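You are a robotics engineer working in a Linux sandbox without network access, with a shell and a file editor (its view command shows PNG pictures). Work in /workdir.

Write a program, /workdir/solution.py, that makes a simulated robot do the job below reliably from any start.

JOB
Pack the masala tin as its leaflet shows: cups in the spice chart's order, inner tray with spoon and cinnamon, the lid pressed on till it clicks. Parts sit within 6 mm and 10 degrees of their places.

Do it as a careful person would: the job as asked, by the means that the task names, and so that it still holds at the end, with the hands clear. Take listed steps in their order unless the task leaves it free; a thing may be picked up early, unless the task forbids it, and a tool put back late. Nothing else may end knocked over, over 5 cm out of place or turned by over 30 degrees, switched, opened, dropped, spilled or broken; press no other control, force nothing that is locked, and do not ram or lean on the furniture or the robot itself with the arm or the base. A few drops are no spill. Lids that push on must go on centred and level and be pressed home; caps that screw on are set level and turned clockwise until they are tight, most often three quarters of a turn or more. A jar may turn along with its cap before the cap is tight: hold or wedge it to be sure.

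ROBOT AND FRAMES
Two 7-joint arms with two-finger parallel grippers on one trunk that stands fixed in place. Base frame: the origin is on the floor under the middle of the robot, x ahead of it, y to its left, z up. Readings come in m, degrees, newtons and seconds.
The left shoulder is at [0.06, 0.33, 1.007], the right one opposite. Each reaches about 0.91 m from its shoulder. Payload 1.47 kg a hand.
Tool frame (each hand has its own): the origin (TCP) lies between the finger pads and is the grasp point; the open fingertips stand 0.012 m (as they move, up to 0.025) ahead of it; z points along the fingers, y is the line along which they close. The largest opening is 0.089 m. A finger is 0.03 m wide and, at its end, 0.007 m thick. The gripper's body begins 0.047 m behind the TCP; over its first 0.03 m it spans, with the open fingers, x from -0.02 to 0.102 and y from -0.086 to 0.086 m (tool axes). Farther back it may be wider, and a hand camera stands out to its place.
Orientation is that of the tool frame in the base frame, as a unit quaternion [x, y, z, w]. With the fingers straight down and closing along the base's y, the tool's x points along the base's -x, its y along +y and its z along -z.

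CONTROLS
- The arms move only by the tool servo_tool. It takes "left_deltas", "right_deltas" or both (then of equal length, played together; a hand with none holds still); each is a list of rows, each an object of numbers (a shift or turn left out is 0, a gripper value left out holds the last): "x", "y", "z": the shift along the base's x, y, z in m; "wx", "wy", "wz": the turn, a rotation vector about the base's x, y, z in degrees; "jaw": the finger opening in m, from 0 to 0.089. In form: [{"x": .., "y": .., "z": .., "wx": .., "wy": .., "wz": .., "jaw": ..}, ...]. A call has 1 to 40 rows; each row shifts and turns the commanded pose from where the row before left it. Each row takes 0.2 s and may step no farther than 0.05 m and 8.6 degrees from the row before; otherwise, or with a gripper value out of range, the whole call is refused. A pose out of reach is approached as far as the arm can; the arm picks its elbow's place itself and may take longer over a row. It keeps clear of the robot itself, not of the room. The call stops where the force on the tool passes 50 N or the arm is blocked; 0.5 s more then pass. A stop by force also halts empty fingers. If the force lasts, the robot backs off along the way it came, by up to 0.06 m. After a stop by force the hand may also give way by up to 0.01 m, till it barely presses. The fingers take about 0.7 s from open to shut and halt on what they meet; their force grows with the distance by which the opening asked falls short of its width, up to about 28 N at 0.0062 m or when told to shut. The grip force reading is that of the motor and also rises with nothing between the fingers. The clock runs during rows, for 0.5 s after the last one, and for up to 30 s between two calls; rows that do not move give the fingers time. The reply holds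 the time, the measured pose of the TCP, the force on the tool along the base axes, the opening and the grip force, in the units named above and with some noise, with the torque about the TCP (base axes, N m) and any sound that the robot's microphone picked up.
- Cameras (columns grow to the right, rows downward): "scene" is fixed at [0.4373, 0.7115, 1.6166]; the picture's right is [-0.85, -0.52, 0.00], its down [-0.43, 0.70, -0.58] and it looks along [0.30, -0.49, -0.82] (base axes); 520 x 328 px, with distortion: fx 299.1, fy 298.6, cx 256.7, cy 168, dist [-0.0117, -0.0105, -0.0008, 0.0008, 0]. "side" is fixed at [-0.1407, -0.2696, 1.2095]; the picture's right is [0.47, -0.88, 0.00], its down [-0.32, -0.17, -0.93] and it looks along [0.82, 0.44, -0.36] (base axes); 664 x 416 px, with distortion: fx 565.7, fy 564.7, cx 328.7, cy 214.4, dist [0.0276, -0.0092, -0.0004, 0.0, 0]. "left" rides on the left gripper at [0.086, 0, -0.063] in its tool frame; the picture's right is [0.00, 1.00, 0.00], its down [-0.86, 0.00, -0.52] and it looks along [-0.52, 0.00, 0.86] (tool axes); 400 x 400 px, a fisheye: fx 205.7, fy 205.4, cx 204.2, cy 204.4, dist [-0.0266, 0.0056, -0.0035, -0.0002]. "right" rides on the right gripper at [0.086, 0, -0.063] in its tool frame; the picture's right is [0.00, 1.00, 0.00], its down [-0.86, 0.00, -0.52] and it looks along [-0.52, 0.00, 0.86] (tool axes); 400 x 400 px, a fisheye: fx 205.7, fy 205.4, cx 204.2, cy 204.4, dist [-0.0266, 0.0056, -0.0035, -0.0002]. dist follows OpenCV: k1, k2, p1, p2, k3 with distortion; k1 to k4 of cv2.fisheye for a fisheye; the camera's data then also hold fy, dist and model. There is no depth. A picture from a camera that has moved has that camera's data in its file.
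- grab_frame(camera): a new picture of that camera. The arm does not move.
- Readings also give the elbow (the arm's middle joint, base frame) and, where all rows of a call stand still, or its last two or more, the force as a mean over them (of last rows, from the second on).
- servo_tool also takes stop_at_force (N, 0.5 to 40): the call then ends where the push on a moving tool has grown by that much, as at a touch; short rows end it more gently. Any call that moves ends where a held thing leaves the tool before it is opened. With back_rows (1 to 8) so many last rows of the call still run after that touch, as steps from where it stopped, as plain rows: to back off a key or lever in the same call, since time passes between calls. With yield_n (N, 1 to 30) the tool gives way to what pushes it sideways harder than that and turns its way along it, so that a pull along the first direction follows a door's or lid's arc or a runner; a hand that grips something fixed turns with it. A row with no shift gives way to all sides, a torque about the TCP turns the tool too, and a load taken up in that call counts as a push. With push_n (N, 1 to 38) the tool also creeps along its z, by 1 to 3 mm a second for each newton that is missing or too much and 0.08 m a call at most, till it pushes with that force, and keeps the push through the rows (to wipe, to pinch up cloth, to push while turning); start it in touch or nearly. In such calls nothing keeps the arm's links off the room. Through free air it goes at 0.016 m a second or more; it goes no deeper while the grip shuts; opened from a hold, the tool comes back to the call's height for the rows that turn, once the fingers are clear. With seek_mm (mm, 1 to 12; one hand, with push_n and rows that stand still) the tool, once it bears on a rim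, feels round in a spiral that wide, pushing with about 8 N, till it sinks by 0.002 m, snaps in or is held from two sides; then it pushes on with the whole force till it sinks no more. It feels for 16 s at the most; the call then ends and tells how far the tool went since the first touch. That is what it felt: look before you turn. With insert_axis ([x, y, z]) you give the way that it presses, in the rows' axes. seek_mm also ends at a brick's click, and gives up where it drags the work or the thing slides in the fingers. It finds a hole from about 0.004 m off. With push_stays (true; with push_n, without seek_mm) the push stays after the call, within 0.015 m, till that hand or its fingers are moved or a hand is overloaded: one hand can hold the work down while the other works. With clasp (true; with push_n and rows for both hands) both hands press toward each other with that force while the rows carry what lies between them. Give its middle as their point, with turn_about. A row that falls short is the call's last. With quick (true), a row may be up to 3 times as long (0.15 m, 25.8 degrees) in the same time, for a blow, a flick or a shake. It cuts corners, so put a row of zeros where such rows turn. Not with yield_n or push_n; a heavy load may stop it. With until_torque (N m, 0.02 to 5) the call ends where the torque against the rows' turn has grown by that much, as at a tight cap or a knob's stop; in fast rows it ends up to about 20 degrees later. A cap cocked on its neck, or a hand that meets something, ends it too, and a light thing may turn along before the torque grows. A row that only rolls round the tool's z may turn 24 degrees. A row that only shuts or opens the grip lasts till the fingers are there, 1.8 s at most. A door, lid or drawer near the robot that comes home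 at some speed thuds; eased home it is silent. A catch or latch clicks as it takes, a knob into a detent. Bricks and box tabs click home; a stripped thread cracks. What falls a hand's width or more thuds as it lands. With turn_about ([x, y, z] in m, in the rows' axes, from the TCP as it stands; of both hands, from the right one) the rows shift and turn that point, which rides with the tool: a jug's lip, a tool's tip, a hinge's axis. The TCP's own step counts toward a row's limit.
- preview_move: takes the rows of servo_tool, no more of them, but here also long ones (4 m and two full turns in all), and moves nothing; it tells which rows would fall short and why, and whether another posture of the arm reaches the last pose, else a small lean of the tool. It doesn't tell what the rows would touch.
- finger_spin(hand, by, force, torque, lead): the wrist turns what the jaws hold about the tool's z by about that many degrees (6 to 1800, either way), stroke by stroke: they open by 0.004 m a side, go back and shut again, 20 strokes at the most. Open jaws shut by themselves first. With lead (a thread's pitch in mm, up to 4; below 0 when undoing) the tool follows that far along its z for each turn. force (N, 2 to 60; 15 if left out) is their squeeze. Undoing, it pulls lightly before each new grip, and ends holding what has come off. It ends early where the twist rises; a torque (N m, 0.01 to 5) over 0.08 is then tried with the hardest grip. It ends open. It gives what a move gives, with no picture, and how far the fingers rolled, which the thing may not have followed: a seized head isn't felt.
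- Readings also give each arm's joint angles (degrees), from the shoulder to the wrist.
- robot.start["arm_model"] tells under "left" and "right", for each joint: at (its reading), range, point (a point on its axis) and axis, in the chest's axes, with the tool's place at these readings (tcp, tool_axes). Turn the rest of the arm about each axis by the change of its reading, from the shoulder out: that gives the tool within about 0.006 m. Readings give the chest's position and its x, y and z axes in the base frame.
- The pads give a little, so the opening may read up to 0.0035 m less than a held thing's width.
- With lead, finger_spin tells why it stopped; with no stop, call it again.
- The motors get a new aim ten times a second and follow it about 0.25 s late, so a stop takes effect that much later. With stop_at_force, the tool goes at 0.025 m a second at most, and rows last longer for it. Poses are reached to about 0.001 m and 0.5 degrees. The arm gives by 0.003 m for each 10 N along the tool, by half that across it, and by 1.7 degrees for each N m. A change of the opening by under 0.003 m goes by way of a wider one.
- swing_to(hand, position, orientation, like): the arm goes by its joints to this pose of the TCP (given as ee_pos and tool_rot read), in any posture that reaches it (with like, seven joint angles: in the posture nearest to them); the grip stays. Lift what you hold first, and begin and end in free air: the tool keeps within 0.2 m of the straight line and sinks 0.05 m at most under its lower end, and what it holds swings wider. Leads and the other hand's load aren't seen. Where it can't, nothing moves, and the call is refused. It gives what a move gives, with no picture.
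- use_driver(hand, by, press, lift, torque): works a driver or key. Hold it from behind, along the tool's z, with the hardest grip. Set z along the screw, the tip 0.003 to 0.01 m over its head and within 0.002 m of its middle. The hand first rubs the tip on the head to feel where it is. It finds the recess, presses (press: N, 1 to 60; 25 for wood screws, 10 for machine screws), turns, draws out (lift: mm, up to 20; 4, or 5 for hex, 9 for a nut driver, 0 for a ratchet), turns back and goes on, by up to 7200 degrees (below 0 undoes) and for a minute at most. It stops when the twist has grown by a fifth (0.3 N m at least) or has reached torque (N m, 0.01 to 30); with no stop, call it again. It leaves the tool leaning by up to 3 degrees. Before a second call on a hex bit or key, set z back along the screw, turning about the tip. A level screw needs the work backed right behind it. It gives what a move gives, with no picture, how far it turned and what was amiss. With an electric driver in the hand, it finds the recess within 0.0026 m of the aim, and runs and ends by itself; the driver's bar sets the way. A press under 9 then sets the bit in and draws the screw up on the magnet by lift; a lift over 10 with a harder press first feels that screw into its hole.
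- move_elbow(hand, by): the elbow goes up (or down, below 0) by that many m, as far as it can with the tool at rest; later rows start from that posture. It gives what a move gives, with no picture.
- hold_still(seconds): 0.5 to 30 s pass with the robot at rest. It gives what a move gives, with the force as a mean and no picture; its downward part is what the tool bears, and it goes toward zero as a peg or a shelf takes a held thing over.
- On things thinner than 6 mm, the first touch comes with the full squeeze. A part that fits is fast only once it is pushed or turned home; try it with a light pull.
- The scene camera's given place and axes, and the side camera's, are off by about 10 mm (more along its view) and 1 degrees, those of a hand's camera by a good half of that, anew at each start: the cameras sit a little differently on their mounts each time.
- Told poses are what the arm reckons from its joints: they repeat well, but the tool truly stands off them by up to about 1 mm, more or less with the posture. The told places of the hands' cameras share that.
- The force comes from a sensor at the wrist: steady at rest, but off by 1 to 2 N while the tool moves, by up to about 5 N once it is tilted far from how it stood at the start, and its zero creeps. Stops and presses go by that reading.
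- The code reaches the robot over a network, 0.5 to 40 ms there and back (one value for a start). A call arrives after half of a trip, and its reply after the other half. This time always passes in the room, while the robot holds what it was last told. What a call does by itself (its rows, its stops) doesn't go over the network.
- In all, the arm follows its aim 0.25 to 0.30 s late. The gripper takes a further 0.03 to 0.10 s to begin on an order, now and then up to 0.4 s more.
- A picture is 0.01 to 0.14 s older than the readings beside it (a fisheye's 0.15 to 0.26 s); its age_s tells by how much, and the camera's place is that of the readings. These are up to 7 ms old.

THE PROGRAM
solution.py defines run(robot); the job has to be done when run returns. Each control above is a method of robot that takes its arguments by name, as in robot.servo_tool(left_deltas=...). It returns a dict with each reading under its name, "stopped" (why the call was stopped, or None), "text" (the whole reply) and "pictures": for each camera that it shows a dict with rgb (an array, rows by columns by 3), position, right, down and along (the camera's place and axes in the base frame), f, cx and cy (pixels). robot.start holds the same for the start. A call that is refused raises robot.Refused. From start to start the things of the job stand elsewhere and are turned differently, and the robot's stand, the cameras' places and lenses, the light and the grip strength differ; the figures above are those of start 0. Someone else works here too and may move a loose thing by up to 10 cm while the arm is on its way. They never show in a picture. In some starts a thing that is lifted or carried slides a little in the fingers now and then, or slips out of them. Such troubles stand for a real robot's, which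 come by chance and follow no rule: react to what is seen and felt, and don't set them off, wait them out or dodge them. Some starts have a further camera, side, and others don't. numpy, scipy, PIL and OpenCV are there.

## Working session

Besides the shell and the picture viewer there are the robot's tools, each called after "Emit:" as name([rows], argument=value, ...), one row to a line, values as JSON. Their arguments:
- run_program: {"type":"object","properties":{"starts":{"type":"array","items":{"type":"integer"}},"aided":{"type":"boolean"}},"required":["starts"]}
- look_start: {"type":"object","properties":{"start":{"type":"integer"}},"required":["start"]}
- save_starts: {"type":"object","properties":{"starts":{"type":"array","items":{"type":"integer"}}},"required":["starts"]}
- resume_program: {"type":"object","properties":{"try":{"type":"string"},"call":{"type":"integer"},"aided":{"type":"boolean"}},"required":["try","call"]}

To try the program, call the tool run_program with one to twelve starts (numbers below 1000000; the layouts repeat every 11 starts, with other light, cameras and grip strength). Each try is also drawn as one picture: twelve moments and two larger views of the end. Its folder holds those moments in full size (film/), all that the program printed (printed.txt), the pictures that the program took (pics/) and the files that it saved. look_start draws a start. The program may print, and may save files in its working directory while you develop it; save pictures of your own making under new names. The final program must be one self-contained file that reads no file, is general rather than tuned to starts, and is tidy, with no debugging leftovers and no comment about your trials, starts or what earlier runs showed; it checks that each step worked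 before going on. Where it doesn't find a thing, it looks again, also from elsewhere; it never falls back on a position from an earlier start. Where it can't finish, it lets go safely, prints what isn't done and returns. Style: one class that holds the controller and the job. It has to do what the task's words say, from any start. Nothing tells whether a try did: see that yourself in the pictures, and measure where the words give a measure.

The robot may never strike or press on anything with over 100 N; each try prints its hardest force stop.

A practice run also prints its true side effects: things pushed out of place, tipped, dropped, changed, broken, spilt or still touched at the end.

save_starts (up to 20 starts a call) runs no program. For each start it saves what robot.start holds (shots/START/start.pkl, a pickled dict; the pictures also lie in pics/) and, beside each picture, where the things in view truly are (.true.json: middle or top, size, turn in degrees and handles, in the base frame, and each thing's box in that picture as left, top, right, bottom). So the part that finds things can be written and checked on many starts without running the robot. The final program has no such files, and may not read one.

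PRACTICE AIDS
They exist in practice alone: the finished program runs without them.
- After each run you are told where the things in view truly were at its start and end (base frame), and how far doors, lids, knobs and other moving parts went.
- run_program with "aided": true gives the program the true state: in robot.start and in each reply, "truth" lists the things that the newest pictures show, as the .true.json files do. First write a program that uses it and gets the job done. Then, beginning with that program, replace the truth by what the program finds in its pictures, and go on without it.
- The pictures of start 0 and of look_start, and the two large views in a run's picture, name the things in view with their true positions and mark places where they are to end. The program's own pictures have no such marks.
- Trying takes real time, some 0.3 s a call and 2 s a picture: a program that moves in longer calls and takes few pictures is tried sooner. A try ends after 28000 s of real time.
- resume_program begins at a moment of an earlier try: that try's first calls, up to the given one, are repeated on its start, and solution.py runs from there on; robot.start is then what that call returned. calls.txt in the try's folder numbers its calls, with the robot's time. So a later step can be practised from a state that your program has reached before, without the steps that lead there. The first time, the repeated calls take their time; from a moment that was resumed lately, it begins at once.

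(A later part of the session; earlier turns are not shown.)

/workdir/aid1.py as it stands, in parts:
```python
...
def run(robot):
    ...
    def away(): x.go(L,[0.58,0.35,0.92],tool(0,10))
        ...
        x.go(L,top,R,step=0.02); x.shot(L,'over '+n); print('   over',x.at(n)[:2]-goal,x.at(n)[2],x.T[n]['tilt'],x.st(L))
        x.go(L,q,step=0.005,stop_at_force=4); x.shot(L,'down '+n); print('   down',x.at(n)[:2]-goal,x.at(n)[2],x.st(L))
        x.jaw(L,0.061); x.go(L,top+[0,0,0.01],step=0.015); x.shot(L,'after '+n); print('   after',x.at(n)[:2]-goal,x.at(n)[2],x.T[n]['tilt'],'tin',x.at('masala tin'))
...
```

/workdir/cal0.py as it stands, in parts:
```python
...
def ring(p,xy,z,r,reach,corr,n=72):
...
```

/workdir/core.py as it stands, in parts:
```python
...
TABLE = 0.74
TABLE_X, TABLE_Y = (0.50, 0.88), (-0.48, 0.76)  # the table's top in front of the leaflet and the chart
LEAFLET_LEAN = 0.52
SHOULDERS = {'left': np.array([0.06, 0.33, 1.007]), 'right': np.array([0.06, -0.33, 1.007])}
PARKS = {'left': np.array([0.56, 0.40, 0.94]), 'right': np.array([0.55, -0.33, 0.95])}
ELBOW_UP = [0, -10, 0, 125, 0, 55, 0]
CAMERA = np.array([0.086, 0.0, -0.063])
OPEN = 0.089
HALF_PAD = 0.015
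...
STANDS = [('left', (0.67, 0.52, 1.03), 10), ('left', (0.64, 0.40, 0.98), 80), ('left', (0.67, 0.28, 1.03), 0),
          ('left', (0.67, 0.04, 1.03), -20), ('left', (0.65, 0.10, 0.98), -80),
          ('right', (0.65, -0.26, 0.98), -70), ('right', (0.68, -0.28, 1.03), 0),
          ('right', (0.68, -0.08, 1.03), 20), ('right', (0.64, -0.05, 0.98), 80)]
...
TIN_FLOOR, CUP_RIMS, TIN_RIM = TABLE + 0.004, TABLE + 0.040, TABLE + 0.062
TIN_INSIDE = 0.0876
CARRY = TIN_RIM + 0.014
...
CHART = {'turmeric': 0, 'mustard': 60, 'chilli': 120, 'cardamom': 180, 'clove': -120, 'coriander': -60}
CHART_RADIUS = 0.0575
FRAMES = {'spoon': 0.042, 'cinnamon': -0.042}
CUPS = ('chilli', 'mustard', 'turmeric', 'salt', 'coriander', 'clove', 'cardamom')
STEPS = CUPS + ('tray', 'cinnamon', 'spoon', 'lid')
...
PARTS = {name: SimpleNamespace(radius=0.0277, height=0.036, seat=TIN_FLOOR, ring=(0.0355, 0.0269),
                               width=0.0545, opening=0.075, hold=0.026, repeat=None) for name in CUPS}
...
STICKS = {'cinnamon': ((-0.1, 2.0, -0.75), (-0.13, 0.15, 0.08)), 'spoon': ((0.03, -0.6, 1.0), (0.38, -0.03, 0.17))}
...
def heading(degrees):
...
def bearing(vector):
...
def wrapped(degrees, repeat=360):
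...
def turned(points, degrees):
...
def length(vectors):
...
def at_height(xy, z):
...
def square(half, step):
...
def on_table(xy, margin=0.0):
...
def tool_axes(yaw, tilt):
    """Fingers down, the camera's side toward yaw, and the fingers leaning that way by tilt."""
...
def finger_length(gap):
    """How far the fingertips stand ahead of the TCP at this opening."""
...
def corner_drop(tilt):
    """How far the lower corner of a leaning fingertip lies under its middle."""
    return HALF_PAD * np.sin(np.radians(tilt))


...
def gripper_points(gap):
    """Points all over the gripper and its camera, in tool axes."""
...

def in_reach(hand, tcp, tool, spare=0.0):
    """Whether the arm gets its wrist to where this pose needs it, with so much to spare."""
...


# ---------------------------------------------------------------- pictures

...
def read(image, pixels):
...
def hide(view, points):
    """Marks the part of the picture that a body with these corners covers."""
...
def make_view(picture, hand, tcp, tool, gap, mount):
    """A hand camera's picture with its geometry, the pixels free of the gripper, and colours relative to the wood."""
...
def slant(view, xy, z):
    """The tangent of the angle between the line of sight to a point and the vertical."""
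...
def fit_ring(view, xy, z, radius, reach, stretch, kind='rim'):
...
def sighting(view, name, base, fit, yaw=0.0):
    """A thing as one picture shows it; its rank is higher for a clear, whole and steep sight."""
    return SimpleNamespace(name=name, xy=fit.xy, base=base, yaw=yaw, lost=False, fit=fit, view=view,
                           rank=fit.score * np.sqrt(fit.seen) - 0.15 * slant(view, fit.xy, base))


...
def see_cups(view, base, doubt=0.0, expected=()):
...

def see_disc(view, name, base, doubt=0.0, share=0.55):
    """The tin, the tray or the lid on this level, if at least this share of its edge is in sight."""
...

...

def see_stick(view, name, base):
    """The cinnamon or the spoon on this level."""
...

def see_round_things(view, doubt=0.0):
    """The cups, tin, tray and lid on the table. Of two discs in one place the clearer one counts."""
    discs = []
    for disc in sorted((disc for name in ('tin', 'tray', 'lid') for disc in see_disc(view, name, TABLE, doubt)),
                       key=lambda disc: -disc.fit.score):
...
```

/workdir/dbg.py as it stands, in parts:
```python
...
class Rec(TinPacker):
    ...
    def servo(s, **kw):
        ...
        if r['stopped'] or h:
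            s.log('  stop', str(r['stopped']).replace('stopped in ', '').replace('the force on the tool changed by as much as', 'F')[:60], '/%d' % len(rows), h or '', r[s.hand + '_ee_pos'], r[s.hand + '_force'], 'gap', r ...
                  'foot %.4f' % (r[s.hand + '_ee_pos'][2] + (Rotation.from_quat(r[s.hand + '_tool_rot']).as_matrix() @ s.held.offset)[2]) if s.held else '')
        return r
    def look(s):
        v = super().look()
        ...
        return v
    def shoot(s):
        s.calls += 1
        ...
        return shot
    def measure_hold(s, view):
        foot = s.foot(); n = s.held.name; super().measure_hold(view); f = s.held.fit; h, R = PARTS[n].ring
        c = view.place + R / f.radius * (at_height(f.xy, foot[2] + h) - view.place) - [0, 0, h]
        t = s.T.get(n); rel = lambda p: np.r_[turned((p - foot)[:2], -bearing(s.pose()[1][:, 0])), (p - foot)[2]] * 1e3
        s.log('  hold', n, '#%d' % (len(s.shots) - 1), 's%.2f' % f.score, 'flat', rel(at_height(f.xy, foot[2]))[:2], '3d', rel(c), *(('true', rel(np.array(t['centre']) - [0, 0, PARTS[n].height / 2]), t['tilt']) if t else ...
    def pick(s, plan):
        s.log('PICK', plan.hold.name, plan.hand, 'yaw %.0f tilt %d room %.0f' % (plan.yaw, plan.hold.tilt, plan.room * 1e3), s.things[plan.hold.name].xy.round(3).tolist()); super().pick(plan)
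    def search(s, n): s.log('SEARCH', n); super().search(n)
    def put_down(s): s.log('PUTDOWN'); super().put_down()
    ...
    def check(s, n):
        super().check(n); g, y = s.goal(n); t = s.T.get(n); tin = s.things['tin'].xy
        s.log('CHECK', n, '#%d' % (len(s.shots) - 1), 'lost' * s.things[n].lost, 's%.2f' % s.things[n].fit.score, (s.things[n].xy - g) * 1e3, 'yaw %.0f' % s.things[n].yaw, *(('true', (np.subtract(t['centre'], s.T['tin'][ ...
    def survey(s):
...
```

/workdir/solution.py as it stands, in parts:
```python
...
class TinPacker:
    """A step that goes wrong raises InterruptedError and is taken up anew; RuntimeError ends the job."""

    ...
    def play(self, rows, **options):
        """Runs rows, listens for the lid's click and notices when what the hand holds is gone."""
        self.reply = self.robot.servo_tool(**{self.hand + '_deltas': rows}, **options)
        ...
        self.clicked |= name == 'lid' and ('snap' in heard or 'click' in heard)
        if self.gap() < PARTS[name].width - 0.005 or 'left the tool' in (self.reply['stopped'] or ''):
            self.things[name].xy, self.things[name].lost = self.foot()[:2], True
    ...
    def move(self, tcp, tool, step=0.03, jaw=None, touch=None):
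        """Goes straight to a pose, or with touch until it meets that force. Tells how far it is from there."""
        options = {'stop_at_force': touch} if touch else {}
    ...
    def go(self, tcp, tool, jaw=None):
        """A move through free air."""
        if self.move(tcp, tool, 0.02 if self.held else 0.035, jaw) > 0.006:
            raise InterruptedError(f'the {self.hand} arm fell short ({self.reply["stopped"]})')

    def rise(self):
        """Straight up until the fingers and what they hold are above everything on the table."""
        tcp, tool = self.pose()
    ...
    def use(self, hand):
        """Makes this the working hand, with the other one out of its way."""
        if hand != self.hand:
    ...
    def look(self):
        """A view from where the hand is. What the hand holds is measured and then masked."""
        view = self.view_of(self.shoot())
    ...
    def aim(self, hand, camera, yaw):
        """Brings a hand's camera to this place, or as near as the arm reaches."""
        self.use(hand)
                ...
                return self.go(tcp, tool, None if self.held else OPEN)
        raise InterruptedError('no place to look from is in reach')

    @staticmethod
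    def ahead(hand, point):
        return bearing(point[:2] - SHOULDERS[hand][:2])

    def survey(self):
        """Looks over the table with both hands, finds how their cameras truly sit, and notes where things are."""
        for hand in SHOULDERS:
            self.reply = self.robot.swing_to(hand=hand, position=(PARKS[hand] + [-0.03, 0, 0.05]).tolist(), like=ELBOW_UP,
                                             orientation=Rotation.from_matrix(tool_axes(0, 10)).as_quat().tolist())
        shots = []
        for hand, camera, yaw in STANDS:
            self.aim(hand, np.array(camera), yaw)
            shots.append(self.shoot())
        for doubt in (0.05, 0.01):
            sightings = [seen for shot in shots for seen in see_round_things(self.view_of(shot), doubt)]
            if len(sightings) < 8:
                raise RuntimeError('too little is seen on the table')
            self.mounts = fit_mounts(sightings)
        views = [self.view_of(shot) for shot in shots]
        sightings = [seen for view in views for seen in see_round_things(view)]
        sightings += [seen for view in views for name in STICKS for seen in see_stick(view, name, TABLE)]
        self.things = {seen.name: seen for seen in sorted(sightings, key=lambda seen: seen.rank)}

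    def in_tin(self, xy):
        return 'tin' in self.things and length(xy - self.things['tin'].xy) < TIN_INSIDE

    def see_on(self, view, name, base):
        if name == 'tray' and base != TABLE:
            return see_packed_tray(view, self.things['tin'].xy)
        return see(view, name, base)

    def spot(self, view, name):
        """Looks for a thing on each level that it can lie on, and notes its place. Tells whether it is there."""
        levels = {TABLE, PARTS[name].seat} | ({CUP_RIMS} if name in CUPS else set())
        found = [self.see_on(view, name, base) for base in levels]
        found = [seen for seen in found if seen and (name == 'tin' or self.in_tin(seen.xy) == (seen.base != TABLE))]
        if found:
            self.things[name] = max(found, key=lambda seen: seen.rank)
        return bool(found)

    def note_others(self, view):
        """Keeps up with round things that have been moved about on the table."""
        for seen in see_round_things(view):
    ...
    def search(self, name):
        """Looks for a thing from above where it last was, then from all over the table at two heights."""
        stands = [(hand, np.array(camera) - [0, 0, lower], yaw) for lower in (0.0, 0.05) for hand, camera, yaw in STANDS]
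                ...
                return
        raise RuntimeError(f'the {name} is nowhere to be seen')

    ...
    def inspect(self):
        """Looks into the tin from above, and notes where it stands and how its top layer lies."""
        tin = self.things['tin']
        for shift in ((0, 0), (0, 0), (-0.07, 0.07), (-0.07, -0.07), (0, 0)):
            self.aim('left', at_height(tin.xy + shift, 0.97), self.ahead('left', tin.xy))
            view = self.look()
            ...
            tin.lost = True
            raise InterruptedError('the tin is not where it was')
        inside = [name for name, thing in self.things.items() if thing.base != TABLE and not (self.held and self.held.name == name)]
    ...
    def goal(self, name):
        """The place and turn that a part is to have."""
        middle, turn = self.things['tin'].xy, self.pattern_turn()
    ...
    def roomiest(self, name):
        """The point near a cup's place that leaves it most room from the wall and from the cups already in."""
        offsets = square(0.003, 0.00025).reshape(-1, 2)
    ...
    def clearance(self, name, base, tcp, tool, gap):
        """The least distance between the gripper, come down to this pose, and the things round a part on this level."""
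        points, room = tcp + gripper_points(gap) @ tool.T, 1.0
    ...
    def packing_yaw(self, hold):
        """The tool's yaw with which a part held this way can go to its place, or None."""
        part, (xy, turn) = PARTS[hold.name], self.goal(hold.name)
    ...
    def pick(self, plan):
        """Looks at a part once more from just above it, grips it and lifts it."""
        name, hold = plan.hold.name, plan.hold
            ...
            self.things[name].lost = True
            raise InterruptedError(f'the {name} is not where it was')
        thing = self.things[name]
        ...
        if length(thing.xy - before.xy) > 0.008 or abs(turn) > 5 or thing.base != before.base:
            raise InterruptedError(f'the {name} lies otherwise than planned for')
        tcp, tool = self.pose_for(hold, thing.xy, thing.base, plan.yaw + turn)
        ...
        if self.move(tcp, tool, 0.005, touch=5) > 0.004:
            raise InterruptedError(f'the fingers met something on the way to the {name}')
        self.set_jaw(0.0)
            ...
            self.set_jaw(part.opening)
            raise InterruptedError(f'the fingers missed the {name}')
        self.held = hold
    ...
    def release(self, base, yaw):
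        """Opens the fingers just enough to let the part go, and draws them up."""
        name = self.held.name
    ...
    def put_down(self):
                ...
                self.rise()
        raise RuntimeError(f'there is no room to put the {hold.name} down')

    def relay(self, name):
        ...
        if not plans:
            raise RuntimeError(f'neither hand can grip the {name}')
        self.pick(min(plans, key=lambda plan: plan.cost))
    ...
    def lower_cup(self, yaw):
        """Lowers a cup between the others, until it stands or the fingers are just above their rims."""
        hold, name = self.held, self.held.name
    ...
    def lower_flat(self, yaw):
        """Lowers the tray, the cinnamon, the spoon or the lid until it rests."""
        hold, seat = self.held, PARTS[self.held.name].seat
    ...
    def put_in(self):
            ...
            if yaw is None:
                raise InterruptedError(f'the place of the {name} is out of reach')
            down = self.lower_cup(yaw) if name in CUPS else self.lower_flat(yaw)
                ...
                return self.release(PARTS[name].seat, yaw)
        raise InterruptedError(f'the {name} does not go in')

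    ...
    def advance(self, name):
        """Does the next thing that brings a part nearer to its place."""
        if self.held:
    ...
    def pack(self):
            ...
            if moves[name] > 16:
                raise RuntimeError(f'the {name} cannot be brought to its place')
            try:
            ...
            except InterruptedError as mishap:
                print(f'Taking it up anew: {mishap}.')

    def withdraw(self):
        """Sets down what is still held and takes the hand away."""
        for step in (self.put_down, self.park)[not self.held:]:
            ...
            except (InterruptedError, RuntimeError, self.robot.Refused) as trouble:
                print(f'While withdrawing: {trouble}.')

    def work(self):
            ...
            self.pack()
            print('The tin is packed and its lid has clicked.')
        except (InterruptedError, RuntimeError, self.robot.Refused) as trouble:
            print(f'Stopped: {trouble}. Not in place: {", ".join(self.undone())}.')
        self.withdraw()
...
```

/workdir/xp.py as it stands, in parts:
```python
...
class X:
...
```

```bash
cd /workdir && python3 - <<'E'
s=open('core.py').read()
def rep(a,b,n=1):
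    global s
    assert s.count(a)==n,(a,s.count(a))
    s=s.replace(a,b)
a=s.index("def see_stick("); b=s.index("def see_round_things(")
s=s[:a]+'''def shows_hollow(view, spoon):
    """Whether the spoon's bowl shows the bright rim that it has only when it lies the right way up."""
    bowl = spoon.xy + 0.025 * heading(spoon.yaw)
    return fit_ring(view, bowl, spoon.base + 0.0105, 0.012, 0.002, 0.0003).score > 0.65


def see_sticks(view, name, base, expected=()):
    """The cinnamon or the spoon on this level. Where it is expected, a fainter likeness will do."""
    z, found = base + 0.008, []
    places = [(xy, yaw, 0.74) for xy, yaw in stick_candidates(view, name, z)]
    for xy, yaw, least in places + [(thing.xy, thing.yaw, 0.58) for thing in expected]:
        fits = [fit_stick(view, name, xy, yaw + flip, z) for flip in range(0, PARTS[name].repeat, 180)]
        fit = max(fits, key=lambda fit: fit.score)
        if fit.score > least and fit.misfit < 3.5 and fit.seen > 0.75 and slant(view, fit.xy, z) < 1.15:
            found.append(sighting(view, name, base, fit, fit.yaw))
            found[-1].upright = name != 'spoon' or shows_hollow(view, found[-1])
    return found


def see(view, name, base, expected=()):
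    """The best sighting of a thing on this level, or None."""
    if name in CUPS:
        found = [cup for cup in see_cups(view, base, expected=expected) if cup.name == name]
    elif name in STICKS:
        found = see_sticks(view, name, base, expected)
    else:
        found = see_discs(view, name, base)
    best = max(found, key=lambda thing: thing.rank, default=None)
    if best and name == 'tray':
        best.yaw = frames_yaw(view, best.xy, base)
    return best if best and best.yaw is not None else None


def see_tin(view, expected):
    """The middle of the tin, or None. Where it is expected, a short stretch of its rim will do."""
    height, radius = PARTS['tin'].ring
    fit = fit_ring(view, expected, TABLE + height, radius, 0.006, 0.0)
    found = [tin.xy for tin in see_discs(view, 'tin', TABLE, share=0.3)] + [fit.xy] * int(fit.score > 0.8)
    return min(found, key=lambda xy: length(xy - expected) // 0.01, default=None)


'''+s[b:]
rep("def see_disc(","def see_discs(")
rep("see_disc(view, name, TABLE, doubt)","see_discs(view, name, TABLE, doubt)")
rep("yaw=yaw, lost=False, fit=fit, view=view,","yaw=yaw, upright=True, lost=False, fit=fit, view=view,")
open('core.py','w').write(s)
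E
cat > job.py <<'E'


# ---------------------------------------------------------------- the controller and the job

class TinPacker:
    """A step that goes wrong raises InterruptedError and is taken up anew; RuntimeError ends the job."""

    def __init__(self, robot):
        self.robot = robot
        self.reply = robot.start
        self.hand = 'left'
        self.held = None
        self.mounts = {hand: np.zeros(6) for hand in SHOULDERS}
        self.things = {}
        self.pattern_turn = 0.0
        self.tries = dict.fromkeys(STEPS, 0)
        self.clicked = False

    # ------------------------------------------------------------ moving the working hand

    def pose(self):
        tool = Rotation.from_quat(self.reply[self.hand + '_tool_rot']).as_matrix()
        return np.array(self.reply[self.hand + '_ee_pos']), tool

    def gap(self):
        return self.reply[self.hand + '_finger_gap']

    def foot(self):
        """Where the middle of the held part's underside is."""
        tcp, tool = self.pose()
        return tcp + tool @ self.held.offset

    def play(self, rows, **options):
        """Runs rows, listens for the lid's click and notices when what the hand holds is gone."""
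        self.reply = self.robot.servo_tool(**{self.hand + '_deltas': rows}, **options)
        hold = self.held
        if not hold:
            return
        heard = ' '.join(line for line in self.reply['text'].splitlines() if 'heard' in line)
        self.clicked |= hold.name == 'lid' and ('snap' in heard or 'click' in heard)
        if self.gap() < hold.width - 0.005 or 'left the tool' in (self.reply['stopped'] or ''):
            self.things[hold.name].xy, self.things[hold.name].lost = self.foot()[:2], True
            self.held = None
            self.set_jaw(hold.width + 0.007)
            raise InterruptedError(f'the {hold.name} slipped out of the fingers')

    def set_jaw(self, opening):
        self.play([{'jaw': float(opening)}, {}, {}])

    def move(self, tcp, tool, step=0.03, jaw=None, touch=None):
        """Goes straight to a pose, or with touch until it meets that force. Tells how far it is from there."""
        options = {'stop_at_force': touch} if touch else {}
        for _ in range(3):
            place, axes = self.pose()
            turn = Rotation.from_matrix(tool @ axes.T).as_rotvec(degrees=True)
            count = int(np.ceil(max(length(tcp - place) / step, length(turn) / 7, 1)))
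            row = dict(zip(('x', 'y', 'z', 'wx', 'wy', 'wz'), (np.r_[tcp - place, turn] / count).tolist()))
            if jaw is not None:
                row['jaw'] = jaw
            self.play([row] * min(count, 38) + [{}, {}], **options)
            short = length(tcp - self.pose()[0])
            if short < 0.0012 or self.reply['stopped']:
                break
        return short

    def go(self, tcp, tool, jaw=None):
        """A move through free air."""
        if self.move(tcp, tool, 0.02 if self.held else 0.035, jaw) > 0.006:
            raise InterruptedError(f'the {self.hand} arm fell short ({self.reply["stopped"]})')

    def rise(self):
        """Straight up until the fingers and what they hold are above everything on the table."""
        tcp, tool = self.pose()
        tips = tcp[2] + finger_length(self.gap()) * tool[2, 2] - HALF_PAD * abs(tool[2, 0])
        lowest = self.foot()[2] if self.held else tips
        if lowest < CARRY - 0.003:
            self.move(tcp + [0, 0, CARRY - lowest], tool, 0.012 if self.held else 0.02)

    def park(self):
        self.rise()
        self.go(PARKS[self.hand], tool_axes(0, 10), OPEN)

    def use(self, hand):
        """Makes this the working hand, with the other one out of its way."""
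        if hand != self.hand:
            self.park()
            self.hand = hand
        self.rise()

    # ------------------------------------------------------------ looking

    def shoot(self):
        return (self.robot.grab_frame(camera=self.hand)['pictures'][self.hand], self.hand, *self.pose(), self.gap())

    def view_of(self, shot):
        return make_view(*shot, self.mounts[shot[1]])

    def look(self):
        """A view from where the hand is. What the hand holds is measured and then masked."""
        view = self.view_of(self.shoot())
        if self.held:
            part = PARTS[self.held.name]
            if self.held.name not in STICKS:
                self.measure_hold(view)
            outline = self.foot()[:2] + (part.radius + 0.002) * heading(np.arange(0, 360, 15))
            top = part.height if self.held.name in STICKS else part.ring[0]
            hide(view, np.array([at_height(outline, self.foot()[2] + z) for z in (0.0, top)]))
        return view

    def measure_hold(self, view):
        """Finds from the place and size of a held round part's edge whether it has slid along the finger pads."""
        name, foot, (height, radius) = self.held.name, self.foot(), PARTS[self.held.name].ring
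        kind = 'rim' if name == 'salt' else 'spice' if name in CUPS else 'disc'
        fit = fit_ring(view, foot[:2], foot[2] + height, radius, 0.008, 0.08 * radius, kind)
        if fit.score > 0.8:
            middle = view.place + radius / fit.radius * (at_height(fit.xy, foot[2] + height) - view.place)
            slide = (middle - [0, 0, height] - foot) @ self.pose()[1] * [1, 0, 1]
            self.held.offset = self.held.offset + slide * min(1, length(slide) / 0.003)

    def aim(self, hand, camera, yaw):
        """Brings a hand's camera to this place, or as near as the arm reaches."""
        self.use(hand)
        tilts = [self.held.tilt] if self.held else range(12, 32, 2)
        for back, tilt in itertools.product(np.arange(0, 0.3, 0.01), tilts):
            tool = tool_axes(yaw, tilt)
            tcp = camera - tool @ CAMERA - at_height(back * heading(ahead(hand, camera)), 0.0)
            if self.held:
                tcp[2] = CARRY - (tool @ self.held.offset)[2]
            if in_reach(hand, tcp, tool):
                return self.go(tcp, tool, None if self.held else OPEN)
        raise InterruptedError('no place to look from is in reach')

    def survey(self):
        """Looks over the table with both hands, finds how their cameras truly sit, and notes where things are."""
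        leaning = Rotation.from_matrix(tool_axes(0, 10)).as_quat().tolist()
        for hand in SHOULDERS:
            self.reply = self.robot.swing_to(hand=hand, position=(PARKS[hand] + [-0.03, 0, 0.05]).tolist(),
                                             orientation=leaning, like=ELBOW_UP)
        shots = []
        for hand, camera, yaw in STANDS:
            self.aim(hand, np.array(camera), yaw)
            shots.append(self.shoot())
        for doubt in (0.05, 0.01):
            sightings = [seen for shot in shots for seen in see_round_things(self.view_of(shot), doubt)]
            if len(sightings) < 8:
                raise RuntimeError('too little is seen on the table')
            self.mounts = fit_mounts(sightings)
        views = [self.view_of(shot) for shot in shots]
        sightings = [seen for view in views for seen in see_round_things(view)]
        sightings += [seen for view in views for name in STICKS for seen in see_sticks(view, name, TABLE)]
        self.things = {seen.name: seen for seen in sorted(sightings, key=lambda seen: seen.rank)}
        if 'tray' in self.things:
            self.spot(self.things['tray'].view, 'tray')

    def in_tin(self, xy):
        return 'tin' in self.things and length(xy - self.things['tin'].xy) < TIN_INSIDE

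    def see_on(self, view, name, base):
        """A part on this level: on the table and outside the tin, or on a higher one and inside it. Or None."""
        known = self.things.get(name)
        if name == 'tray' and base != TABLE:
            return see_packed_tray(view, self.things['tin'].xy) if 'tin' in self.things else None
        seen = see(view, name, base, [known] if known and known.base == base else [])
        return seen if seen and (name == 'tin' or self.in_tin(seen.xy) == (base != TABLE)) else None

    def spot(self, view, name):
        """Looks for a thing on each level that it can lie on, and notes its place. Tells whether it is there."""
        levels = {TABLE, PARTS[name].seat} | ({CUP_RIMS} if name in CUPS else set())
        found = [seen for seen in (self.see_on(view, name, base) for base in levels) if seen]
        if found:
            seen = max(found, key=lambda seen: seen.rank)
            if name == 'tin' and name in self.things:
                self.follow_tin(view, seen.xy)
            self.things[name] = seen
        return bool(found)

    def note_others(self, view):
        """Keeps up with round things that have been moved about on the table."""
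        for seen in see_round_things(view):
            known = self.things.get(seen.name)
            if seen.rank > 0.7 and seen.name != 'tin' and not self.in_tin(seen.xy):
                if not known or (known.base == TABLE and length(seen.xy - known.xy) > 0.01):
                    self.things[seen.name] = seen

    def search(self, name):
        """Looks for a thing from above where it last was, then from all over the table at two heights."""
        stands = [(hand, np.array(camera) - [0, 0, lower], yaw) for lower in (0, 0.05) for hand, camera, yaw in STANDS]
        if name in self.things:
            last = self.things[name].xy
            hand = 'left' if last[1] > -0.05 else 'right'
            stands.sort(key=lambda stand: length(stand[1][:2] - last))
            stands.insert(0, (hand, at_height(np.maximum(last, (0.62, -0.3)), 0.98), ahead(hand, last)))
        for stand in stands:
            self.aim(*stand)
            view = self.look()
            self.note_others(view)
            if self.spot(view, name):
                return
        raise RuntimeError(f'the {name} is nowhere to be seen')

    def inside(self):
        """The parts in the tin, the held one apart."""
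        return {name: thing for name, thing in self.things.items()
                if thing.base != TABLE and not (self.held and self.held.name == name)}

    def follow_tin(self, view, middle):
        """Notes the tin's new place and that of all in it. If it has been moved far, it may also have been turned."""
        before, inside, turns = self.things['tin'].xy, self.inside(), []
        if length(middle - before) > 0.01 and 'tray' in inside:
            tray = see_packed_tray(view, middle)
            turns = [wrapped(tray.yaw - inside['tray'].yaw, 180)] if tray else []
        elif length(middle - before) > 0.01:
            turns = [wrapped(bearing(cup.xy - middle) - bearing(inside[cup.name].xy - before))
                     for cup in see_cups(view, TIN_FLOOR) if cup.name in CHART and cup.name in inside]
        turn = float(np.median(turns)) if turns else 0.0
        for thing in inside.values():
            thing.xy, thing.yaw = middle + turned(thing.xy - before, turn), thing.yaw + turn
        self.things['tin'].xy, self.pattern_turn = middle, self.pattern_turn + turn

    def inspect(self):
        """Looks into the tin from above, and notes where it stands and how its top layer lies.

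        With a part in the hand the sight is poorer, so small differences are then put down to that.
        """
        tin = self.things['tin']
        for aside in ((0, 0), (0, 0), (-0.07, 0.07), (-0.07, -0.07), (0, 0)):
            self.aim('left', at_height(tin.xy + aside, 0.97), ahead('left', tin.xy))
            view = self.look()
            middle = see_tin(view, tin.xy)
            shift = np.inf if middle is None else length(middle - tin.xy)
            if self.held and shift < 0.003:
                return
            if middle is not None:
                self.follow_tin(view, middle)
            if shift < 0.02:
                break
        else:
            tin.lost = True
            raise InterruptedError('the tin is not where it was')
        inside = self.inside()
        for name, thing in inside.items():
            if not self.held and not (name in CUPS and 'tray' in inside):
                self.things[name] = self.see_on(view, name, thing.base) or thing

    # ------------------------------------------------------------ where the parts belong

    def goal(self, name):
        """The place and turn that a part is to have."""
        middle, turn, tray = self.things['tin'].xy, self.pattern_turn, self.inside().get('tray')
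        if name in CHART:
            return middle + CHART_RADIUS * heading(CHART[name] + turn), turn
        if name in FRAMES and tray:
            turn += wrapped(tray.yaw - turn, 180)
            return tray.xy + turned([0.0, FRAMES[name]], turn), turn
        return middle, turn

    def is_packed(self, name):
        thing, part = self.things.get(name), PARTS[name]
        if name == 'lid':
            return self.clicked
        if name not in self.inside() or thing.lost or thing.base != part.seat or not thing.upright:
            return False
        xy, yaw = self.goal(name)
        near, square_on = (0.004, 6) if self.tries[name] < 4 else (0.006, 10)
        askew = abs(wrapped(thing.yaw - yaw, part.repeat)) if part.repeat else 0.0
        return length(thing.xy - xy) < near and askew < square_on

    def packed_cups(self):
        return [thing.xy for name, thing in self.inside().items() if thing.base == TIN_FLOOR]

    def roomiest(self, name):
        """The point near a cup's place that leaves it most room from the wall and from the cups already in."""
        offsets = square(0.003, 0.00025).reshape(-1, 2)
        places, radius = self.goal(name)[0] + offsets, PARTS[name].radius
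        room = np.min([TIN_INSIDE - radius - length(places - self.things['tin'].xy)]
                      + [length(places - other) - 2 * radius for other in self.packed_cups()], axis=0)
        return places[np.argmax(np.minimum(room, 0.0015) - 0.3 * length(offsets))]

    # ------------------------------------------------------------ planning grips

    def clearance(self, name, base, tcp, tool, gap):
        """The least distance between the gripper, come down to this pose, and the things round a part on this level."""
        points, room = tcp + gripper_points(gap) @ tool.T, 1.0
        for other, thing in self.things.items():
            top = thing.base + PARTS[other].height
            if other == name or top <= base or (other == 'tray' and base > CUP_RIMS):
                continue
            offsets = points[:, :2] - thing.xy
            if other in STICKS:
                beside = -stick_shape(other, turned(offsets, -thing.yaw))[0]
            elif other == 'tin' and base != TABLE:
                beside = TIN_INSIDE - length(offsets)
            else:
                beside = length(offsets) - PARTS[other].radius
            room = min(room, np.maximum(beside, points[:, 2] - top).min())
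        return room

    def packing_yaw(self, hold, spare=0.0):
        """The tool's yaw with which a part held this way can go to its place, or None."""
        part, (xy, turn) = PARTS[hold.name], self.goal(hold.name)
        straight = ahead('left', xy)
        if hold.name in CHART:
            outward = wrapped(CHART[hold.name] + turn - straight, 180) + straight
            yaws = [outward + np.clip(straight - outward, -lean, lean) for lean in (0, 3, 6)]
        elif part.repeat:
            yaws = [wrapped(turn + hold.twist - straight, part.repeat) + straight]
        else:
            yaws = [straight]
        return next((yaw for yaw in yaws if can_work('left', hold, xy, part.seat, yaw, spare)), None)

    def plan_grip(self, hand, name, packing):
        """The most upright and roomy grip on a part, or None; if packing, one with which it can be put in."""
        thing, part = self.things[name], PARTS[name]
        straight, plans = ahead(hand, thing.xy), []
        if name == 'tray':
            yaws = thing.yaw + np.arange(0, 360, 90)
        elif name in STICKS:
            yaws = thing.yaw + np.array([0, 180] if thing.upright else [90, 270])
        else:
            yaws = straight + np.arange(-90, 91, 15)
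        for yaw in wrapped(yaws):
            for tilt in range(0 if thing.upright else -14, 31 if packing else 47, 2):
                hold = make_hold(name, wrapped(yaw - thing.yaw), tilt)
                if (can_work(hand, hold, thing.xy, thing.base, yaw)
                        and not (packing and self.packing_yaw(hold, 0.005) is None)):
                    room = self.clearance(name, thing.base, *pose_for(hold, thing.xy, thing.base, yaw), hold.opening)
                    plans.append(SimpleNamespace(hand=hand, yaw=yaw, hold=hold, room=room,
                                                 cost=tilt + 0.05 * abs(yaw - straight) + 3000 * max(0.006 - room, 0)))
                    break
        return min(plans, key=lambda plan: plan.cost, default=None)

    # ------------------------------------------------------------ handling

    def pick(self, plan):
        """Looks at a part once more from just above it, grips it and lifts it."""
        name, hold = plan.hold.name, plan.hold
        part, before = PARTS[name], self.things[name]
        self.use(plan.hand)
        self.go(*pose_for(hold, before.xy, CARRY - part.hold + 0.004, plan.yaw), hold.opening)
        view = self.look()
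        self.note_others(view)
        found = self.spot(view, name)
        thing = self.things[name]
        thing.lost = True
        if not found:
            raise InterruptedError(f'the {name} is not where it was')
        turn = wrapped(thing.yaw - before.yaw, part.repeat) if part.repeat else 0.0
        if (length(thing.xy - before.xy) > 0.008 or abs(turn) > 5
                or (thing.base, thing.upright) != (before.base, before.upright)):
            thing.lost = False
            raise InterruptedError(f'the {name} lies otherwise than planned for')
        tcp, tool = pose_for(hold, thing.xy, thing.base, plan.yaw + turn)
        self.go(at_height(tcp[:2], self.pose()[0][2] - 0.004), tool)
        if self.move(tcp, tool, 0.005, touch=5) > 0.004:
            raise InterruptedError(f'the fingers met something on the way to the {name}')
        self.set_jaw(0.0)
        if abs(self.gap() - hold.width) > 0.004:
            self.set_jaw(hold.opening)
            raise InterruptedError(f'the fingers missed the {name}')
        self.held, thing.lost = hold, False
        self.rise()

    def release(self, base, yaw):
        """Opens the fingers just enough to let the part go, and draws them up."""
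        hold, thing = self.held, self.things[self.held.name]
        thing.xy, thing.base, thing.yaw = self.foot()[:2], base, yaw - hold.twist
        self.held = None
        self.set_jaw(hold.width + 0.007)
        self.rise()

    def put_down(self):
        """Sets the held part on a free spot that suits the left hand, turned as nearly as may be as it is to end."""
        hold, part = self.held, PARTS[self.held.name]
        self.rise()
        spots = (square(0.3, 0.02) + (0.6, 0.1)).reshape(-1, 2)
        spots = spots[on_table(spots, part.radius + 0.015) & (spots[:, 1] > -0.12)]
        room = np.min([length(spots - thing.xy) - PARTS[name].radius
                       for name, thing in self.things.items() if name != hold.name], axis=0)
        cost = (10 * np.maximum(max(part.radius, 0.05) + 0.02 - room, 0) + 0.3 * length(spots - self.foot()[:2])
                + 2 * np.maximum(length(spots - SHOULDERS['left'][:2]) - 0.65, 0) + np.maximum(0.61 - spots[:, 0], 0))
        for index in np.argsort(cost):
            xy = spots[index]
            yaw = ahead(self.hand, xy)
            if part.repeat and self.things[hold.name].upright:
                yaw = np.clip(wrapped(hold.twist + self.pattern_turn, part.repeat), -90, 90)
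            if room[index] > part.radius + 0.008 and can_work(self.hand, hold, xy, TABLE, yaw):
                self.go(*pose_for(hold, xy, CARRY, yaw))
                self.move(*pose_for(hold, xy, TABLE - 0.002, yaw), 0.004, touch=4)
                if self.foot()[2] < TABLE + 0.02:
                    return self.release(TABLE, yaw)
                self.rise()
        raise RuntimeError(f'there is no room to put the {hold.name} down')

    def relay(self, name):
        """Moves a part that the left hand cannot pack from where it lies. An overturned spoon is rolled on the way."""
        plans = [plan for plan in (self.plan_grip(hand, name, packing=False) for hand in SHOULDERS) if plan]
        if not plans:
            raise RuntimeError(f'neither hand can grip the {name}')
        self.pick(min(plans, key=lambda plan: plan.cost))
        thing = self.things[name]
        if not thing.upright:
            self.held.tilt = 62
        self.put_down()
        thing.lost = not thing.upright

    def slide_cup(self, name):
        """Shifts a cup in the tin to its place by the inside of its rim, as there is no room for fingers round it."""
        xy, gap, play = self.things[name].xy, 0.022, 0.003
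        shift, yaw = self.roomiest(name) - xy, ahead('left', xy)
        for tilt in range(0, 31, 2):
            tool = tool_axes(yaw, tilt)
            tcp = at_height(xy, CUP_RIMS - 0.0065 + corner_drop(tilt)) - finger_length(gap) * tool[:, 2]
            if in_reach('left', tcp + [0, 0, 0.045], tool, 0.005):
                break
        self.use('left')
        self.go(tcp + [0, 0, 0.045], tool, gap)
        if self.move(tcp, tool, 0.003, touch=3) < 0.003:
            self.move(tcp + at_height(shift * (1 + play / length(shift)), 0.0), tool, 0.002, touch=6)
        self.rise()

    def lower_cup(self, yaw):
        """Lowers a cup between the others, until it stands or the fingers are just above their rims."""
        hold, xy = self.held, self.roomiest(self.held.name)
        inward = xy + 0.1 * (self.things['tin'].xy - xy)
        self.go(*pose_for(hold, inward, CARRY, yaw))
        if self.move(*pose_for(hold, inward, CUP_RIMS + 0.007, yaw), 0.005, touch=4) > 0.003:
            return False
        self.move(*pose_for(hold, xy, CUP_RIMS + 0.006, yaw), 0.003)
        tcp, tool = pose_for(hold, xy, TIN_FLOOR, yaw)
        if self.packed_cups() and self.clearance(hold.name, TIN_FLOOR, tcp, tool, hold.width + 0.007) < 0.001:
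            tcp[2] = CUP_RIMS + 0.0015 + corner_drop(hold.tilt) - finger_length(self.gap()) * tool[2, 2]
        self.move(tcp, tool, 0.003, touch=4)
        return self.foot()[2] < CUP_RIMS - 0.01

    def lower_flat(self, yaw):
        """Lowers the tray, the cinnamon, the spoon or the lid until it rests."""
        hold, seat = self.held, PARTS[self.held.name].seat
        xy = self.goal(hold.name)[0]
        self.go(*pose_for(hold, xy, CARRY, yaw))
        self.move(*pose_for(hold, xy, seat - 0.003, yaw), 0.002, touch=4)
        return self.foot()[2] < seat + 0.005

    def press_lid(self):
        """Presses the lid straight down, harder each time, until it clicks."""
        for force in (20, 28, 35):
            self.play([{}] * 10, push_n=force, insert_axis=[0, 0, -1])
            if self.clicked:
                return True
        return False

    def put_in(self):
        """Carries the held part to the tin and sets it in its place."""
        name = self.held.name
        self.inspect()
        yaw = self.packing_yaw(self.held)
        if yaw is None:
            raise InterruptedError(f'the place of the {name} is out of reach')
        down = self.lower_cup(yaw) if name in CUPS else self.lower_flat(yaw)
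        if not down or (name == 'lid' and not self.press_lid()):
            raise InterruptedError(f'the {name} does not go in')
        self.release(PARTS[name].seat, yaw)

    def check(self, name):
        """Looks at how a part has come to lie in the tin; it counts as lost unless it is seen there."""
        self.things[name].lost = True
        self.inspect()

    # ------------------------------------------------------------ the job

    def advance(self, name):
        """Does the next thing that brings a part nearer to its place."""
        if self.held:
            self.put_down()
            return self.inspect()
        for wanted in ('tin', name):
            if wanted not in self.things or self.things[wanted].lost:
                return self.search(wanted)
        thing = self.things[name]
        plan = self.plan_grip('left', name, packing=True) if thing.upright else None
        if thing.base == TIN_FLOOR and (not plan or plan.room < 0.001 or length(thing.xy - self.goal(name)[0]) < 0.02):
            self.slide_cup(name)
        elif plan:
            self.pick(plan)
            self.put_in()
        else:
            return self.relay(name)
        self.tries[name] += 1
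        if not self.clicked:
            self.check(name)

    def undone(self):
        return [name for name in STEPS if not self.is_packed(name)]

    def pack(self):
        self.survey()
        self.inspect()
        moves = dict.fromkeys(STEPS, 0)
        while self.undone():
            name = self.undone()[0]
            moves[name] += 1
            if moves[name] > 20:
                raise RuntimeError(f'the {name} cannot be brought to its place')
            try:
                self.advance(name)
            except InterruptedError as mishap:
                print(f'Taking it up anew: {mishap}.')

    def withdraw(self):
        """Sets down what is still held and takes the hand away."""
        for step in ([self.put_down] if self.held else []) + [self.park]:
            try:
                step()
            except (InterruptedError, RuntimeError, self.robot.Refused) as trouble:
                print(f'While withdrawing: {trouble}.')

    def work(self):
        try:
            self.pack()
            print('The tin is packed and its lid has clicked.')
        except (InterruptedError, RuntimeError, self.robot.Refused) as trouble:
            print(f'Stopped: {trouble}. Not in place: {", ".join(self.undone())}.')
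        self.withdraw()


def run(robot):
    TinPacker(robot).work()
E
python3 - <<'E'
s=open('/workdir/core.py').read()
a=s.index("def in_reach("); b=s.index("# ---------------------------------------------------------------- pictures")
s=s[:a]+'''def ahead(hand, point):
    """The yaw at which a hand points from its shoulder to this place."""
    return bearing(point[:2] - SHOULDERS[hand][:2])


def in_reach(hand, tcp, tool, spare=0.0):
    """Whether the arm gets its wrist to where this pose needs it, with so much to spare."""
    wrist = tcp - 0.247 * tool[:, 2] - SHOULDERS[hand]
    along = wrist @ tool[:, 2]
    return np.hypot(along, np.sqrt(wrist @ wrist - along ** 2) - 0.076) < 0.634 - spare


def make_hold(name, twist, tilt):
    """A way to hold a part: the tool's yaw against the part's, its tilt, and the part's foot in tool axes."""
    part, by_ends = PARTS[name], name == 'spoon' and 45 < abs(twist) < 135
    width, opening, height = (0.076, OPEN, 0.001) if by_ends else (part.width, part.opening, part.hold)
    tip = [-0.005 * (name == 'spoon') * np.cos(np.radians(twist)), 0, height + (name not in CUPS) * corner_drop(tilt)]
    return SimpleNamespace(name=name, twist=twist, tilt=tilt, width=width, opening=opening,
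                           offset=[0, 0, finger_length(width)] - tip @ tool_axes(0, tilt))


def pose_for(hold, xy, base, yaw):
    """The tool's pose, at this yaw, that has the held part's foot at this place."""
    tool = tool_axes(yaw, hold.tilt)
    return at_height(xy, base) - tool @ hold.offset, tool


def can_work(hand, hold, xy, base, yaw, spare=0.0):
    """Whether a hand can lift a part from this place, clear of the wall, the leaflet and the parked hand."""
    tcp, tool = pose_for(hold, xy, base, yaw)
    if abs(yaw) > 110 or not all(in_reach(hand, tcp + [0, 0, lift], tool, spare) for lift in (0, CARRY - base)):
        return False
    x, y, z = (tcp + gripper_points(OPEN) @ tool.T).T
    own_side = tcp[1] > -0.17 if hand == 'left' else tcp[1] < 0.17
    return own_side and y.min() > TABLE_Y[0] and np.all(x < TABLE_X[1] + LEAFLET_LEAN * (z - TABLE))


'''+s[b:]
s=s.replace("return HALF_PAD * np.sin(np.radians(tilt))","return HALF_PAD * np.sin(np.radians(abs(tilt)))")
open('/workdir/core.py','w').write(s)
E
grep -n "SURVEY" runs/009_start7/log.txt runs/009_start4/log.txt | cut -c1-200; sed -n 220,224p runs/009_start7/calls.txt;  sed -n 246,252p runs/009_start4/calls.txt
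```

```text
runs/009_start7/log.txt:1:[24 t38] SURVEY {'left': [0.5, 2.5, -7.0, 0.2, -0.0, 0.3], 'right': [0.8, 6.4, -7.8, -0.2, -0.5, 0.7]} missing [] []
runs/009_start4/log.txt:1:[22 t36] SURVEY {'left': [4.7, 0.5, -9.5, 0.2, 0.2, -0.1], 'right': [2.9, 2.1, -9.1, 0.9, 0.4, -0.1]} missing [] []
220 440.9 s servo_tool
221 443.9 s servo_tool
222 445.4 s servo_tool
223 448.2 s servo_tool
224 449.3 s servo_tool
246 503.5 s servo_tool
247 503.5 s grab_frame
248 507.1 s servo_tool
249 510.8 s servo_tool
250 517.0 s servo_tool
251 521.5 s servo_tool
252 523.4 s servo_tool
```

```bash
cd /workdir && sed -i 's/^        self.survey()\n        self.inspect()//' job.py && python3 - <<'E'
s=open('job.py').read()
s=s.replace("        self.survey()\n        self.inspect()\n","        self.survey()\n        self.search('tin')\n")
open('job.py','w').write(s)
s=open('dbg.py').read()
a=s.index("    def look(s):"); b=s.index("    def shoot(s):")
s=s[:a]+s[b:]
a=s.index("    def measure_hold("); b=s.index("    def pick(")
s=s[:a]+'''    def measure_hold(s, view):
        foot = s.foot(); n = s.held.name; super().measure_hold(view)
        t = s.T.get(n); rel = lambda p: np.r_[turned((p - foot)[:2], -bearing(s.pose()[1][:, 0])), (p - foot)[2]] * 1e3
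        if t: s.log('  hold', n, '#%d' % (len(s.shots) - 1), 'applied', rel(s.foot()), 'true', rel(np.array(t['centre']) - [0, 0, PARTS[n].height / 2]), t['tilt'], 'gap', s.gap())
    def slide_cup(s, n): s.log('SLIDE', n); super().slide_cup(n)
    def roomiest(s, n):
        p = super().roomiest(n); s.room = p - s.goal(n)[0]; return p
'''+s[b:]
s=s.replace("'yaw %.0f' % s.things[n].yaw,","'yaw %.0f' % s.things[n].yaw, *(('aimed', s.room * 1e3) if n in CUPS else ()),")
s=s.replace("plan.room * 1e3), s.things","plan.room * 1e3), 'OVER' * (not s.things[plan.hold.name].upright), s.things")
s=s.replace("def run(robot):\n    p = Rec(robot)\n    try: p.work()","def run(robot):\n    p = Rec(robot)\n    try: XP(p) if 'XP' in globals() else p.work()")
open('dbg.py','w').write(s)
E
cat > xp.py <<'E'
def adopt(p, mounts):
    p.mounts = {h: np.array(m) / ([1e3] * 3 + [57.3] * 3) for h, m in mounts.items()}
    for cam in ('scene', 'side'):
        try: p.truth(p.real.grab_frame(camera=cam))
        except Exception: pass
    tin = np.array(p.T['tin']['centre'][:2])
    for n, t in p.T.items():
        xy = np.array(t['centre'][:2]); ins = n != 'tin' and length(xy - tin) < 0.08
        p.things[n] = SimpleNamespace(name=n, xy=xy, base=PARTS[n].seat if ins else TABLE, yaw=t['yaw'] + 90, upright=True, lost=False, rank=1, fit=SimpleNamespace(score=0))
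def XP(p):
    adopt(p, {'left': [0.5, 2.5, -7.0, 0.2, -0.0, 0.3], 'right': [0.8, 6.4, -7.8, -0.2, -0.5, 0.7]})
    p.hand = 'right'
    def st(): t = p.T['spoon']; th = p.things['spoon']; p.log('STATE', '#%d' % (len(p.shots) - 1), t['centre'], t['size'], t['yaw'], t['tilt'], 'seen', th.xy.round(3).tolist(), round(th.yaw), th.upright, 's%.2f' % th.fit.score)
    for k in range(9):
        try:
            p.search('spoon'); st()
            real = shows_hollow; globals()['shows_hollow'] = lambda *a: False
            p.things['spoon'].upright = False
            try: p.relay('spoon')
            finally: globals()['shows_hollow'] = real
            p.log('joints', p.reply[p.hand + '_joint angles'], p.reply[p.hand + '_elbow'])
        except InterruptedError as e:
            p.log('!!', e)
            if p.held: p.put_down()
    p.search('spoon'); st(); p.park()
E
cat core.py job.py dbg.py xp.py > solution.py && python3 -c "import solution"
```

```text
(no output)
```

Emit:
resume_program(try="009_start7", call=222, aided=true)

```text
start 7: the program ran to its end; ended at 771 s after 134 calls; force stops 0; side effects: none; picture: runs/011_start7/film.png
truly, at the start (base frame, m): masala tin middle [0.748, 0.141, 0.771], turned -82.0 degrees; salt cup middle [0.548, -0.15, 0.758], turned -83.0 degrees; turmeric cup middle [0.563, 0.407, 0.758], turned -107.0 degrees; mustard seed cup middle [0.592, 0.297, 0.758], turned -64.0 degrees; chilli powder cup middle [0.571, 0.069, 0.758], turned -86.0 degrees; cardamom cup middle [0.569, 0.513, 0.758], turned -104.0 degrees; clove cup middle [0.637, -0.138, 0.758], turned -73.0 degrees; coriander seed cup middle [0.707, 0.58, 0.758], turned -124.0 degrees; inner tray middle [0.782, 0.35, 0.749], turned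 -88.0 degrees; spice spoon middle [0.639, -0.234, 0.745], turned -96.0 degrees; cinnamon stick middle [0.771, -0.228, 0.746], turned -100.0 degrees; masala tin lid middle [0.795, -0.093, 0.759], turned -88.0 degrees
truly, at the end (base frame, m): masala tin middle [0.748, 0.141, 0.771], turned -82.0 degrees; inner tray middle [0.747, 0.14, 0.789], turned -90.0 degrees; spice spoon middle [0.624, 0.003, 0.745], turned -140.0 degrees; cinnamon stick middle [0.746, 0.098, 0.789], turned -90.0 degrees; masala tin lid middle [0.795, -0.093, 0.759], turned -88.0 degrees
```

```bash
cd /workdir && cut -c1-200 runs/011_start7/log.txt | grep -v "SEARCH\|PUTDOWN\|~moved"; cat runs/011_start7/printed.txt
```

```text
[2 t447] STATE #0 [0.588, -0.115, 0.75] [0.026, 0.076, 0.011] -175.0 85 seen [0.587, -0.115] -35 False s0.82
[2 t447] PICK spoon right yaw 55 tilt -14 room 24 OVER [0.587, -0.115]
[10 t465]   stop row 19 (right hand): F was asked; the commanded pose now lie /22  [0.6038, -0.0099, 0.7616] [-1.0, 0.4, 2.1] gap 0.076 foot 0.7528
[12 t472] joints [33.0, 39.1, -3.0, 128.1, -1.1, -49.1, 2.3] [0.2511, -0.21, 1.2011]
[15 t478] STATE #2 [0.608, -0.008, 0.745] [0.026, 0.076, 0.011] -152.0 0 seen [0.608, -0.009] -62 True s0.89
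[15 t478] PICK spoon right yaw 28 tilt -14 room -9 OVER [0.608, -0.009]
[24 t500]   stop row 18 (right hand): F was asked; the commanded pose now lie /22  [0.6047, -0.0087, 0.7614] [-0.9, 0.6, 2.6] gap 0.076 foot 0.7526
[26 t507] joints [49.8, 41.9, -24.1, 127.4, -9.1, -49.8, 20.1] [0.2261, -0.167, 1.1928]
[29 t513] STATE #4 [0.623, 0.004, 0.745] [0.026, 0.076, 0.011] -147.0 0 seen [0.623, 0.004] -57 True s0.89
[29 t513] PICK spoon right yaw 33 tilt -10 room -14 OVER [0.623, 0.004]
[38 t535]   stop row 18 (right hand): F was asked; the commanded pose now lie /22  [0.6061, -0.0091, 0.7614] [-0.4, 0.2, 2.1] gap 0.076 foot 0.7527
[40 t542] joints [-25.6, 46.2, 56.7, 118.0, -161.6, 31.3, 127.0] [0.2878, -0.3902, 1.189]
[43 t549] STATE #6 [0.622, 0.0, 0.745] [0.026, 0.076, 0.011] -149.0 0 seen [0.622, 0.0] -58 True s0.89
[43 t549] PICK spoon right yaw 32 tilt -10 room -14 OVER [0.622, 0.0]
[52 t571]   stop row 19 (right hand): F was asked; the commanded pose now lie /22  [0.6052, -0.0082, 0.7614] [-0.8, 0.0, 2.7] gap 0.0756 foot 0.7527
[54 t578] joints [-25.3, 45.9, 56.6, 118.1, -161.0, 31.5, 127.0] [0.2871, -0.389, 1.1901]
[57 t585] STATE #8 [0.621, 0.0, 0.745] [0.026, 0.076, 0.011] -152.0 0 seen [0.62, 0.0] -61 True s0.88
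[57 t585] PICK spoon right yaw 29 tilt -10 room -14 OVER [0.62, 0.0]
[66 t606]   stop row 19 (right hand): F was asked; the commanded pose now lie /22  [0.6046, -0.0087, 0.7614] [-1.2, 0.5, 2.8] gap 0.076 foot 0.7526
[68 t613] joints [-24.9, 45.4, 56.3, 118.2, -160.9, 31.4, 127.6] [0.2862, -0.3871, 1.192]
[71 t620] STATE #10 [0.622, 0.001, 0.745] [0.026, 0.076, 0.011] -151.0 0 seen [0.622, 0.001] -60 True s0.88
[71 t620] PICK spoon right yaw 30 tilt -10 room -14 OVER [0.622, 0.001]
[81 t643]   stop row 18 (right hand): F was asked; the commanded pose now lie /22  [0.6053, -0.0087, 0.7611] [-0.6, 0.1, 2.1] gap 0.076 foot 0.7523
[83 t650] joints [-25.3, 45.8, 56.5, 118.1, -161.5, 31.2, 127.2] [0.287, -0.389, 1.1899]
[86 t657] STATE #12 [0.623, 0.002, 0.745] [0.026, 0.076, 0.011] -148.0 0 seen [0.623, 0.002] -57 True s0.89
[86 t657] PICK spoon right yaw 33 tilt -10 room -14 OVER [0.623, 0.002]
[97 t680]   stop row 19 (right hand): F was asked; the commanded pose now lie /22  [0.6054, -0.0094, 0.7612] [-0.5, 0.4, 2.0] gap 0.076 foot 0.7526
[99 t688] joints [-24.9, 45.4, 56.0, 117.9, -161.1, 31.0, 127.1] [0.286, -0.3871, 1.1921]
[102 t694] STATE #14 [0.622, 0.0, 0.745] [0.026, 0.076, 0.011] -149.0 0 seen [0.622, 0.0] -59 True s0.89
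[102 t694] PICK spoon right yaw 31 tilt -10 room -14 OVER [0.622, 0.0]
[111 t716]   stop row 18 (right hand): F was asked; the commanded pose now lie /22  [0.6053, -0.0089, 0.7611] [-0.9, 0.0, 2.5] gap 0.076 foot 0.7523
[113 t723] joints [-24.7, 45.4, 55.9, 117.8, -161.4, 30.7, 127.8] [0.2862, -0.3859, 1.1918]
[116 t729] STATE #16 [0.624, 0.002, 0.745] [0.026, 0.076, 0.011] -149.0 0 seen [0.624, 0.002] -58 True s0.90
[116 t729] PICK spoon right yaw 32 tilt -10 room -14 OVER [0.624, 0.002]
[126 t752]   stop row 18 (right hand): F was asked; the commanded pose now lie /22  [0.6056, -0.0087, 0.7616] [-1.2, 0.4, 2.4] gap 0.0756 foot 0.7528
[128 t759] joints [-25.2, 45.7, 56.2, 117.8, -161.7, 30.6, 127.2] [0.2871, -0.3889, 1.191]
[131 t766] STATE #18 [0.624, 0.003, 0.745] [0.026, 0.076, 0.011] -140.0 0 seen [0.624, 0.004] -50 True s0.89
[132 t771] END cpu 32
```

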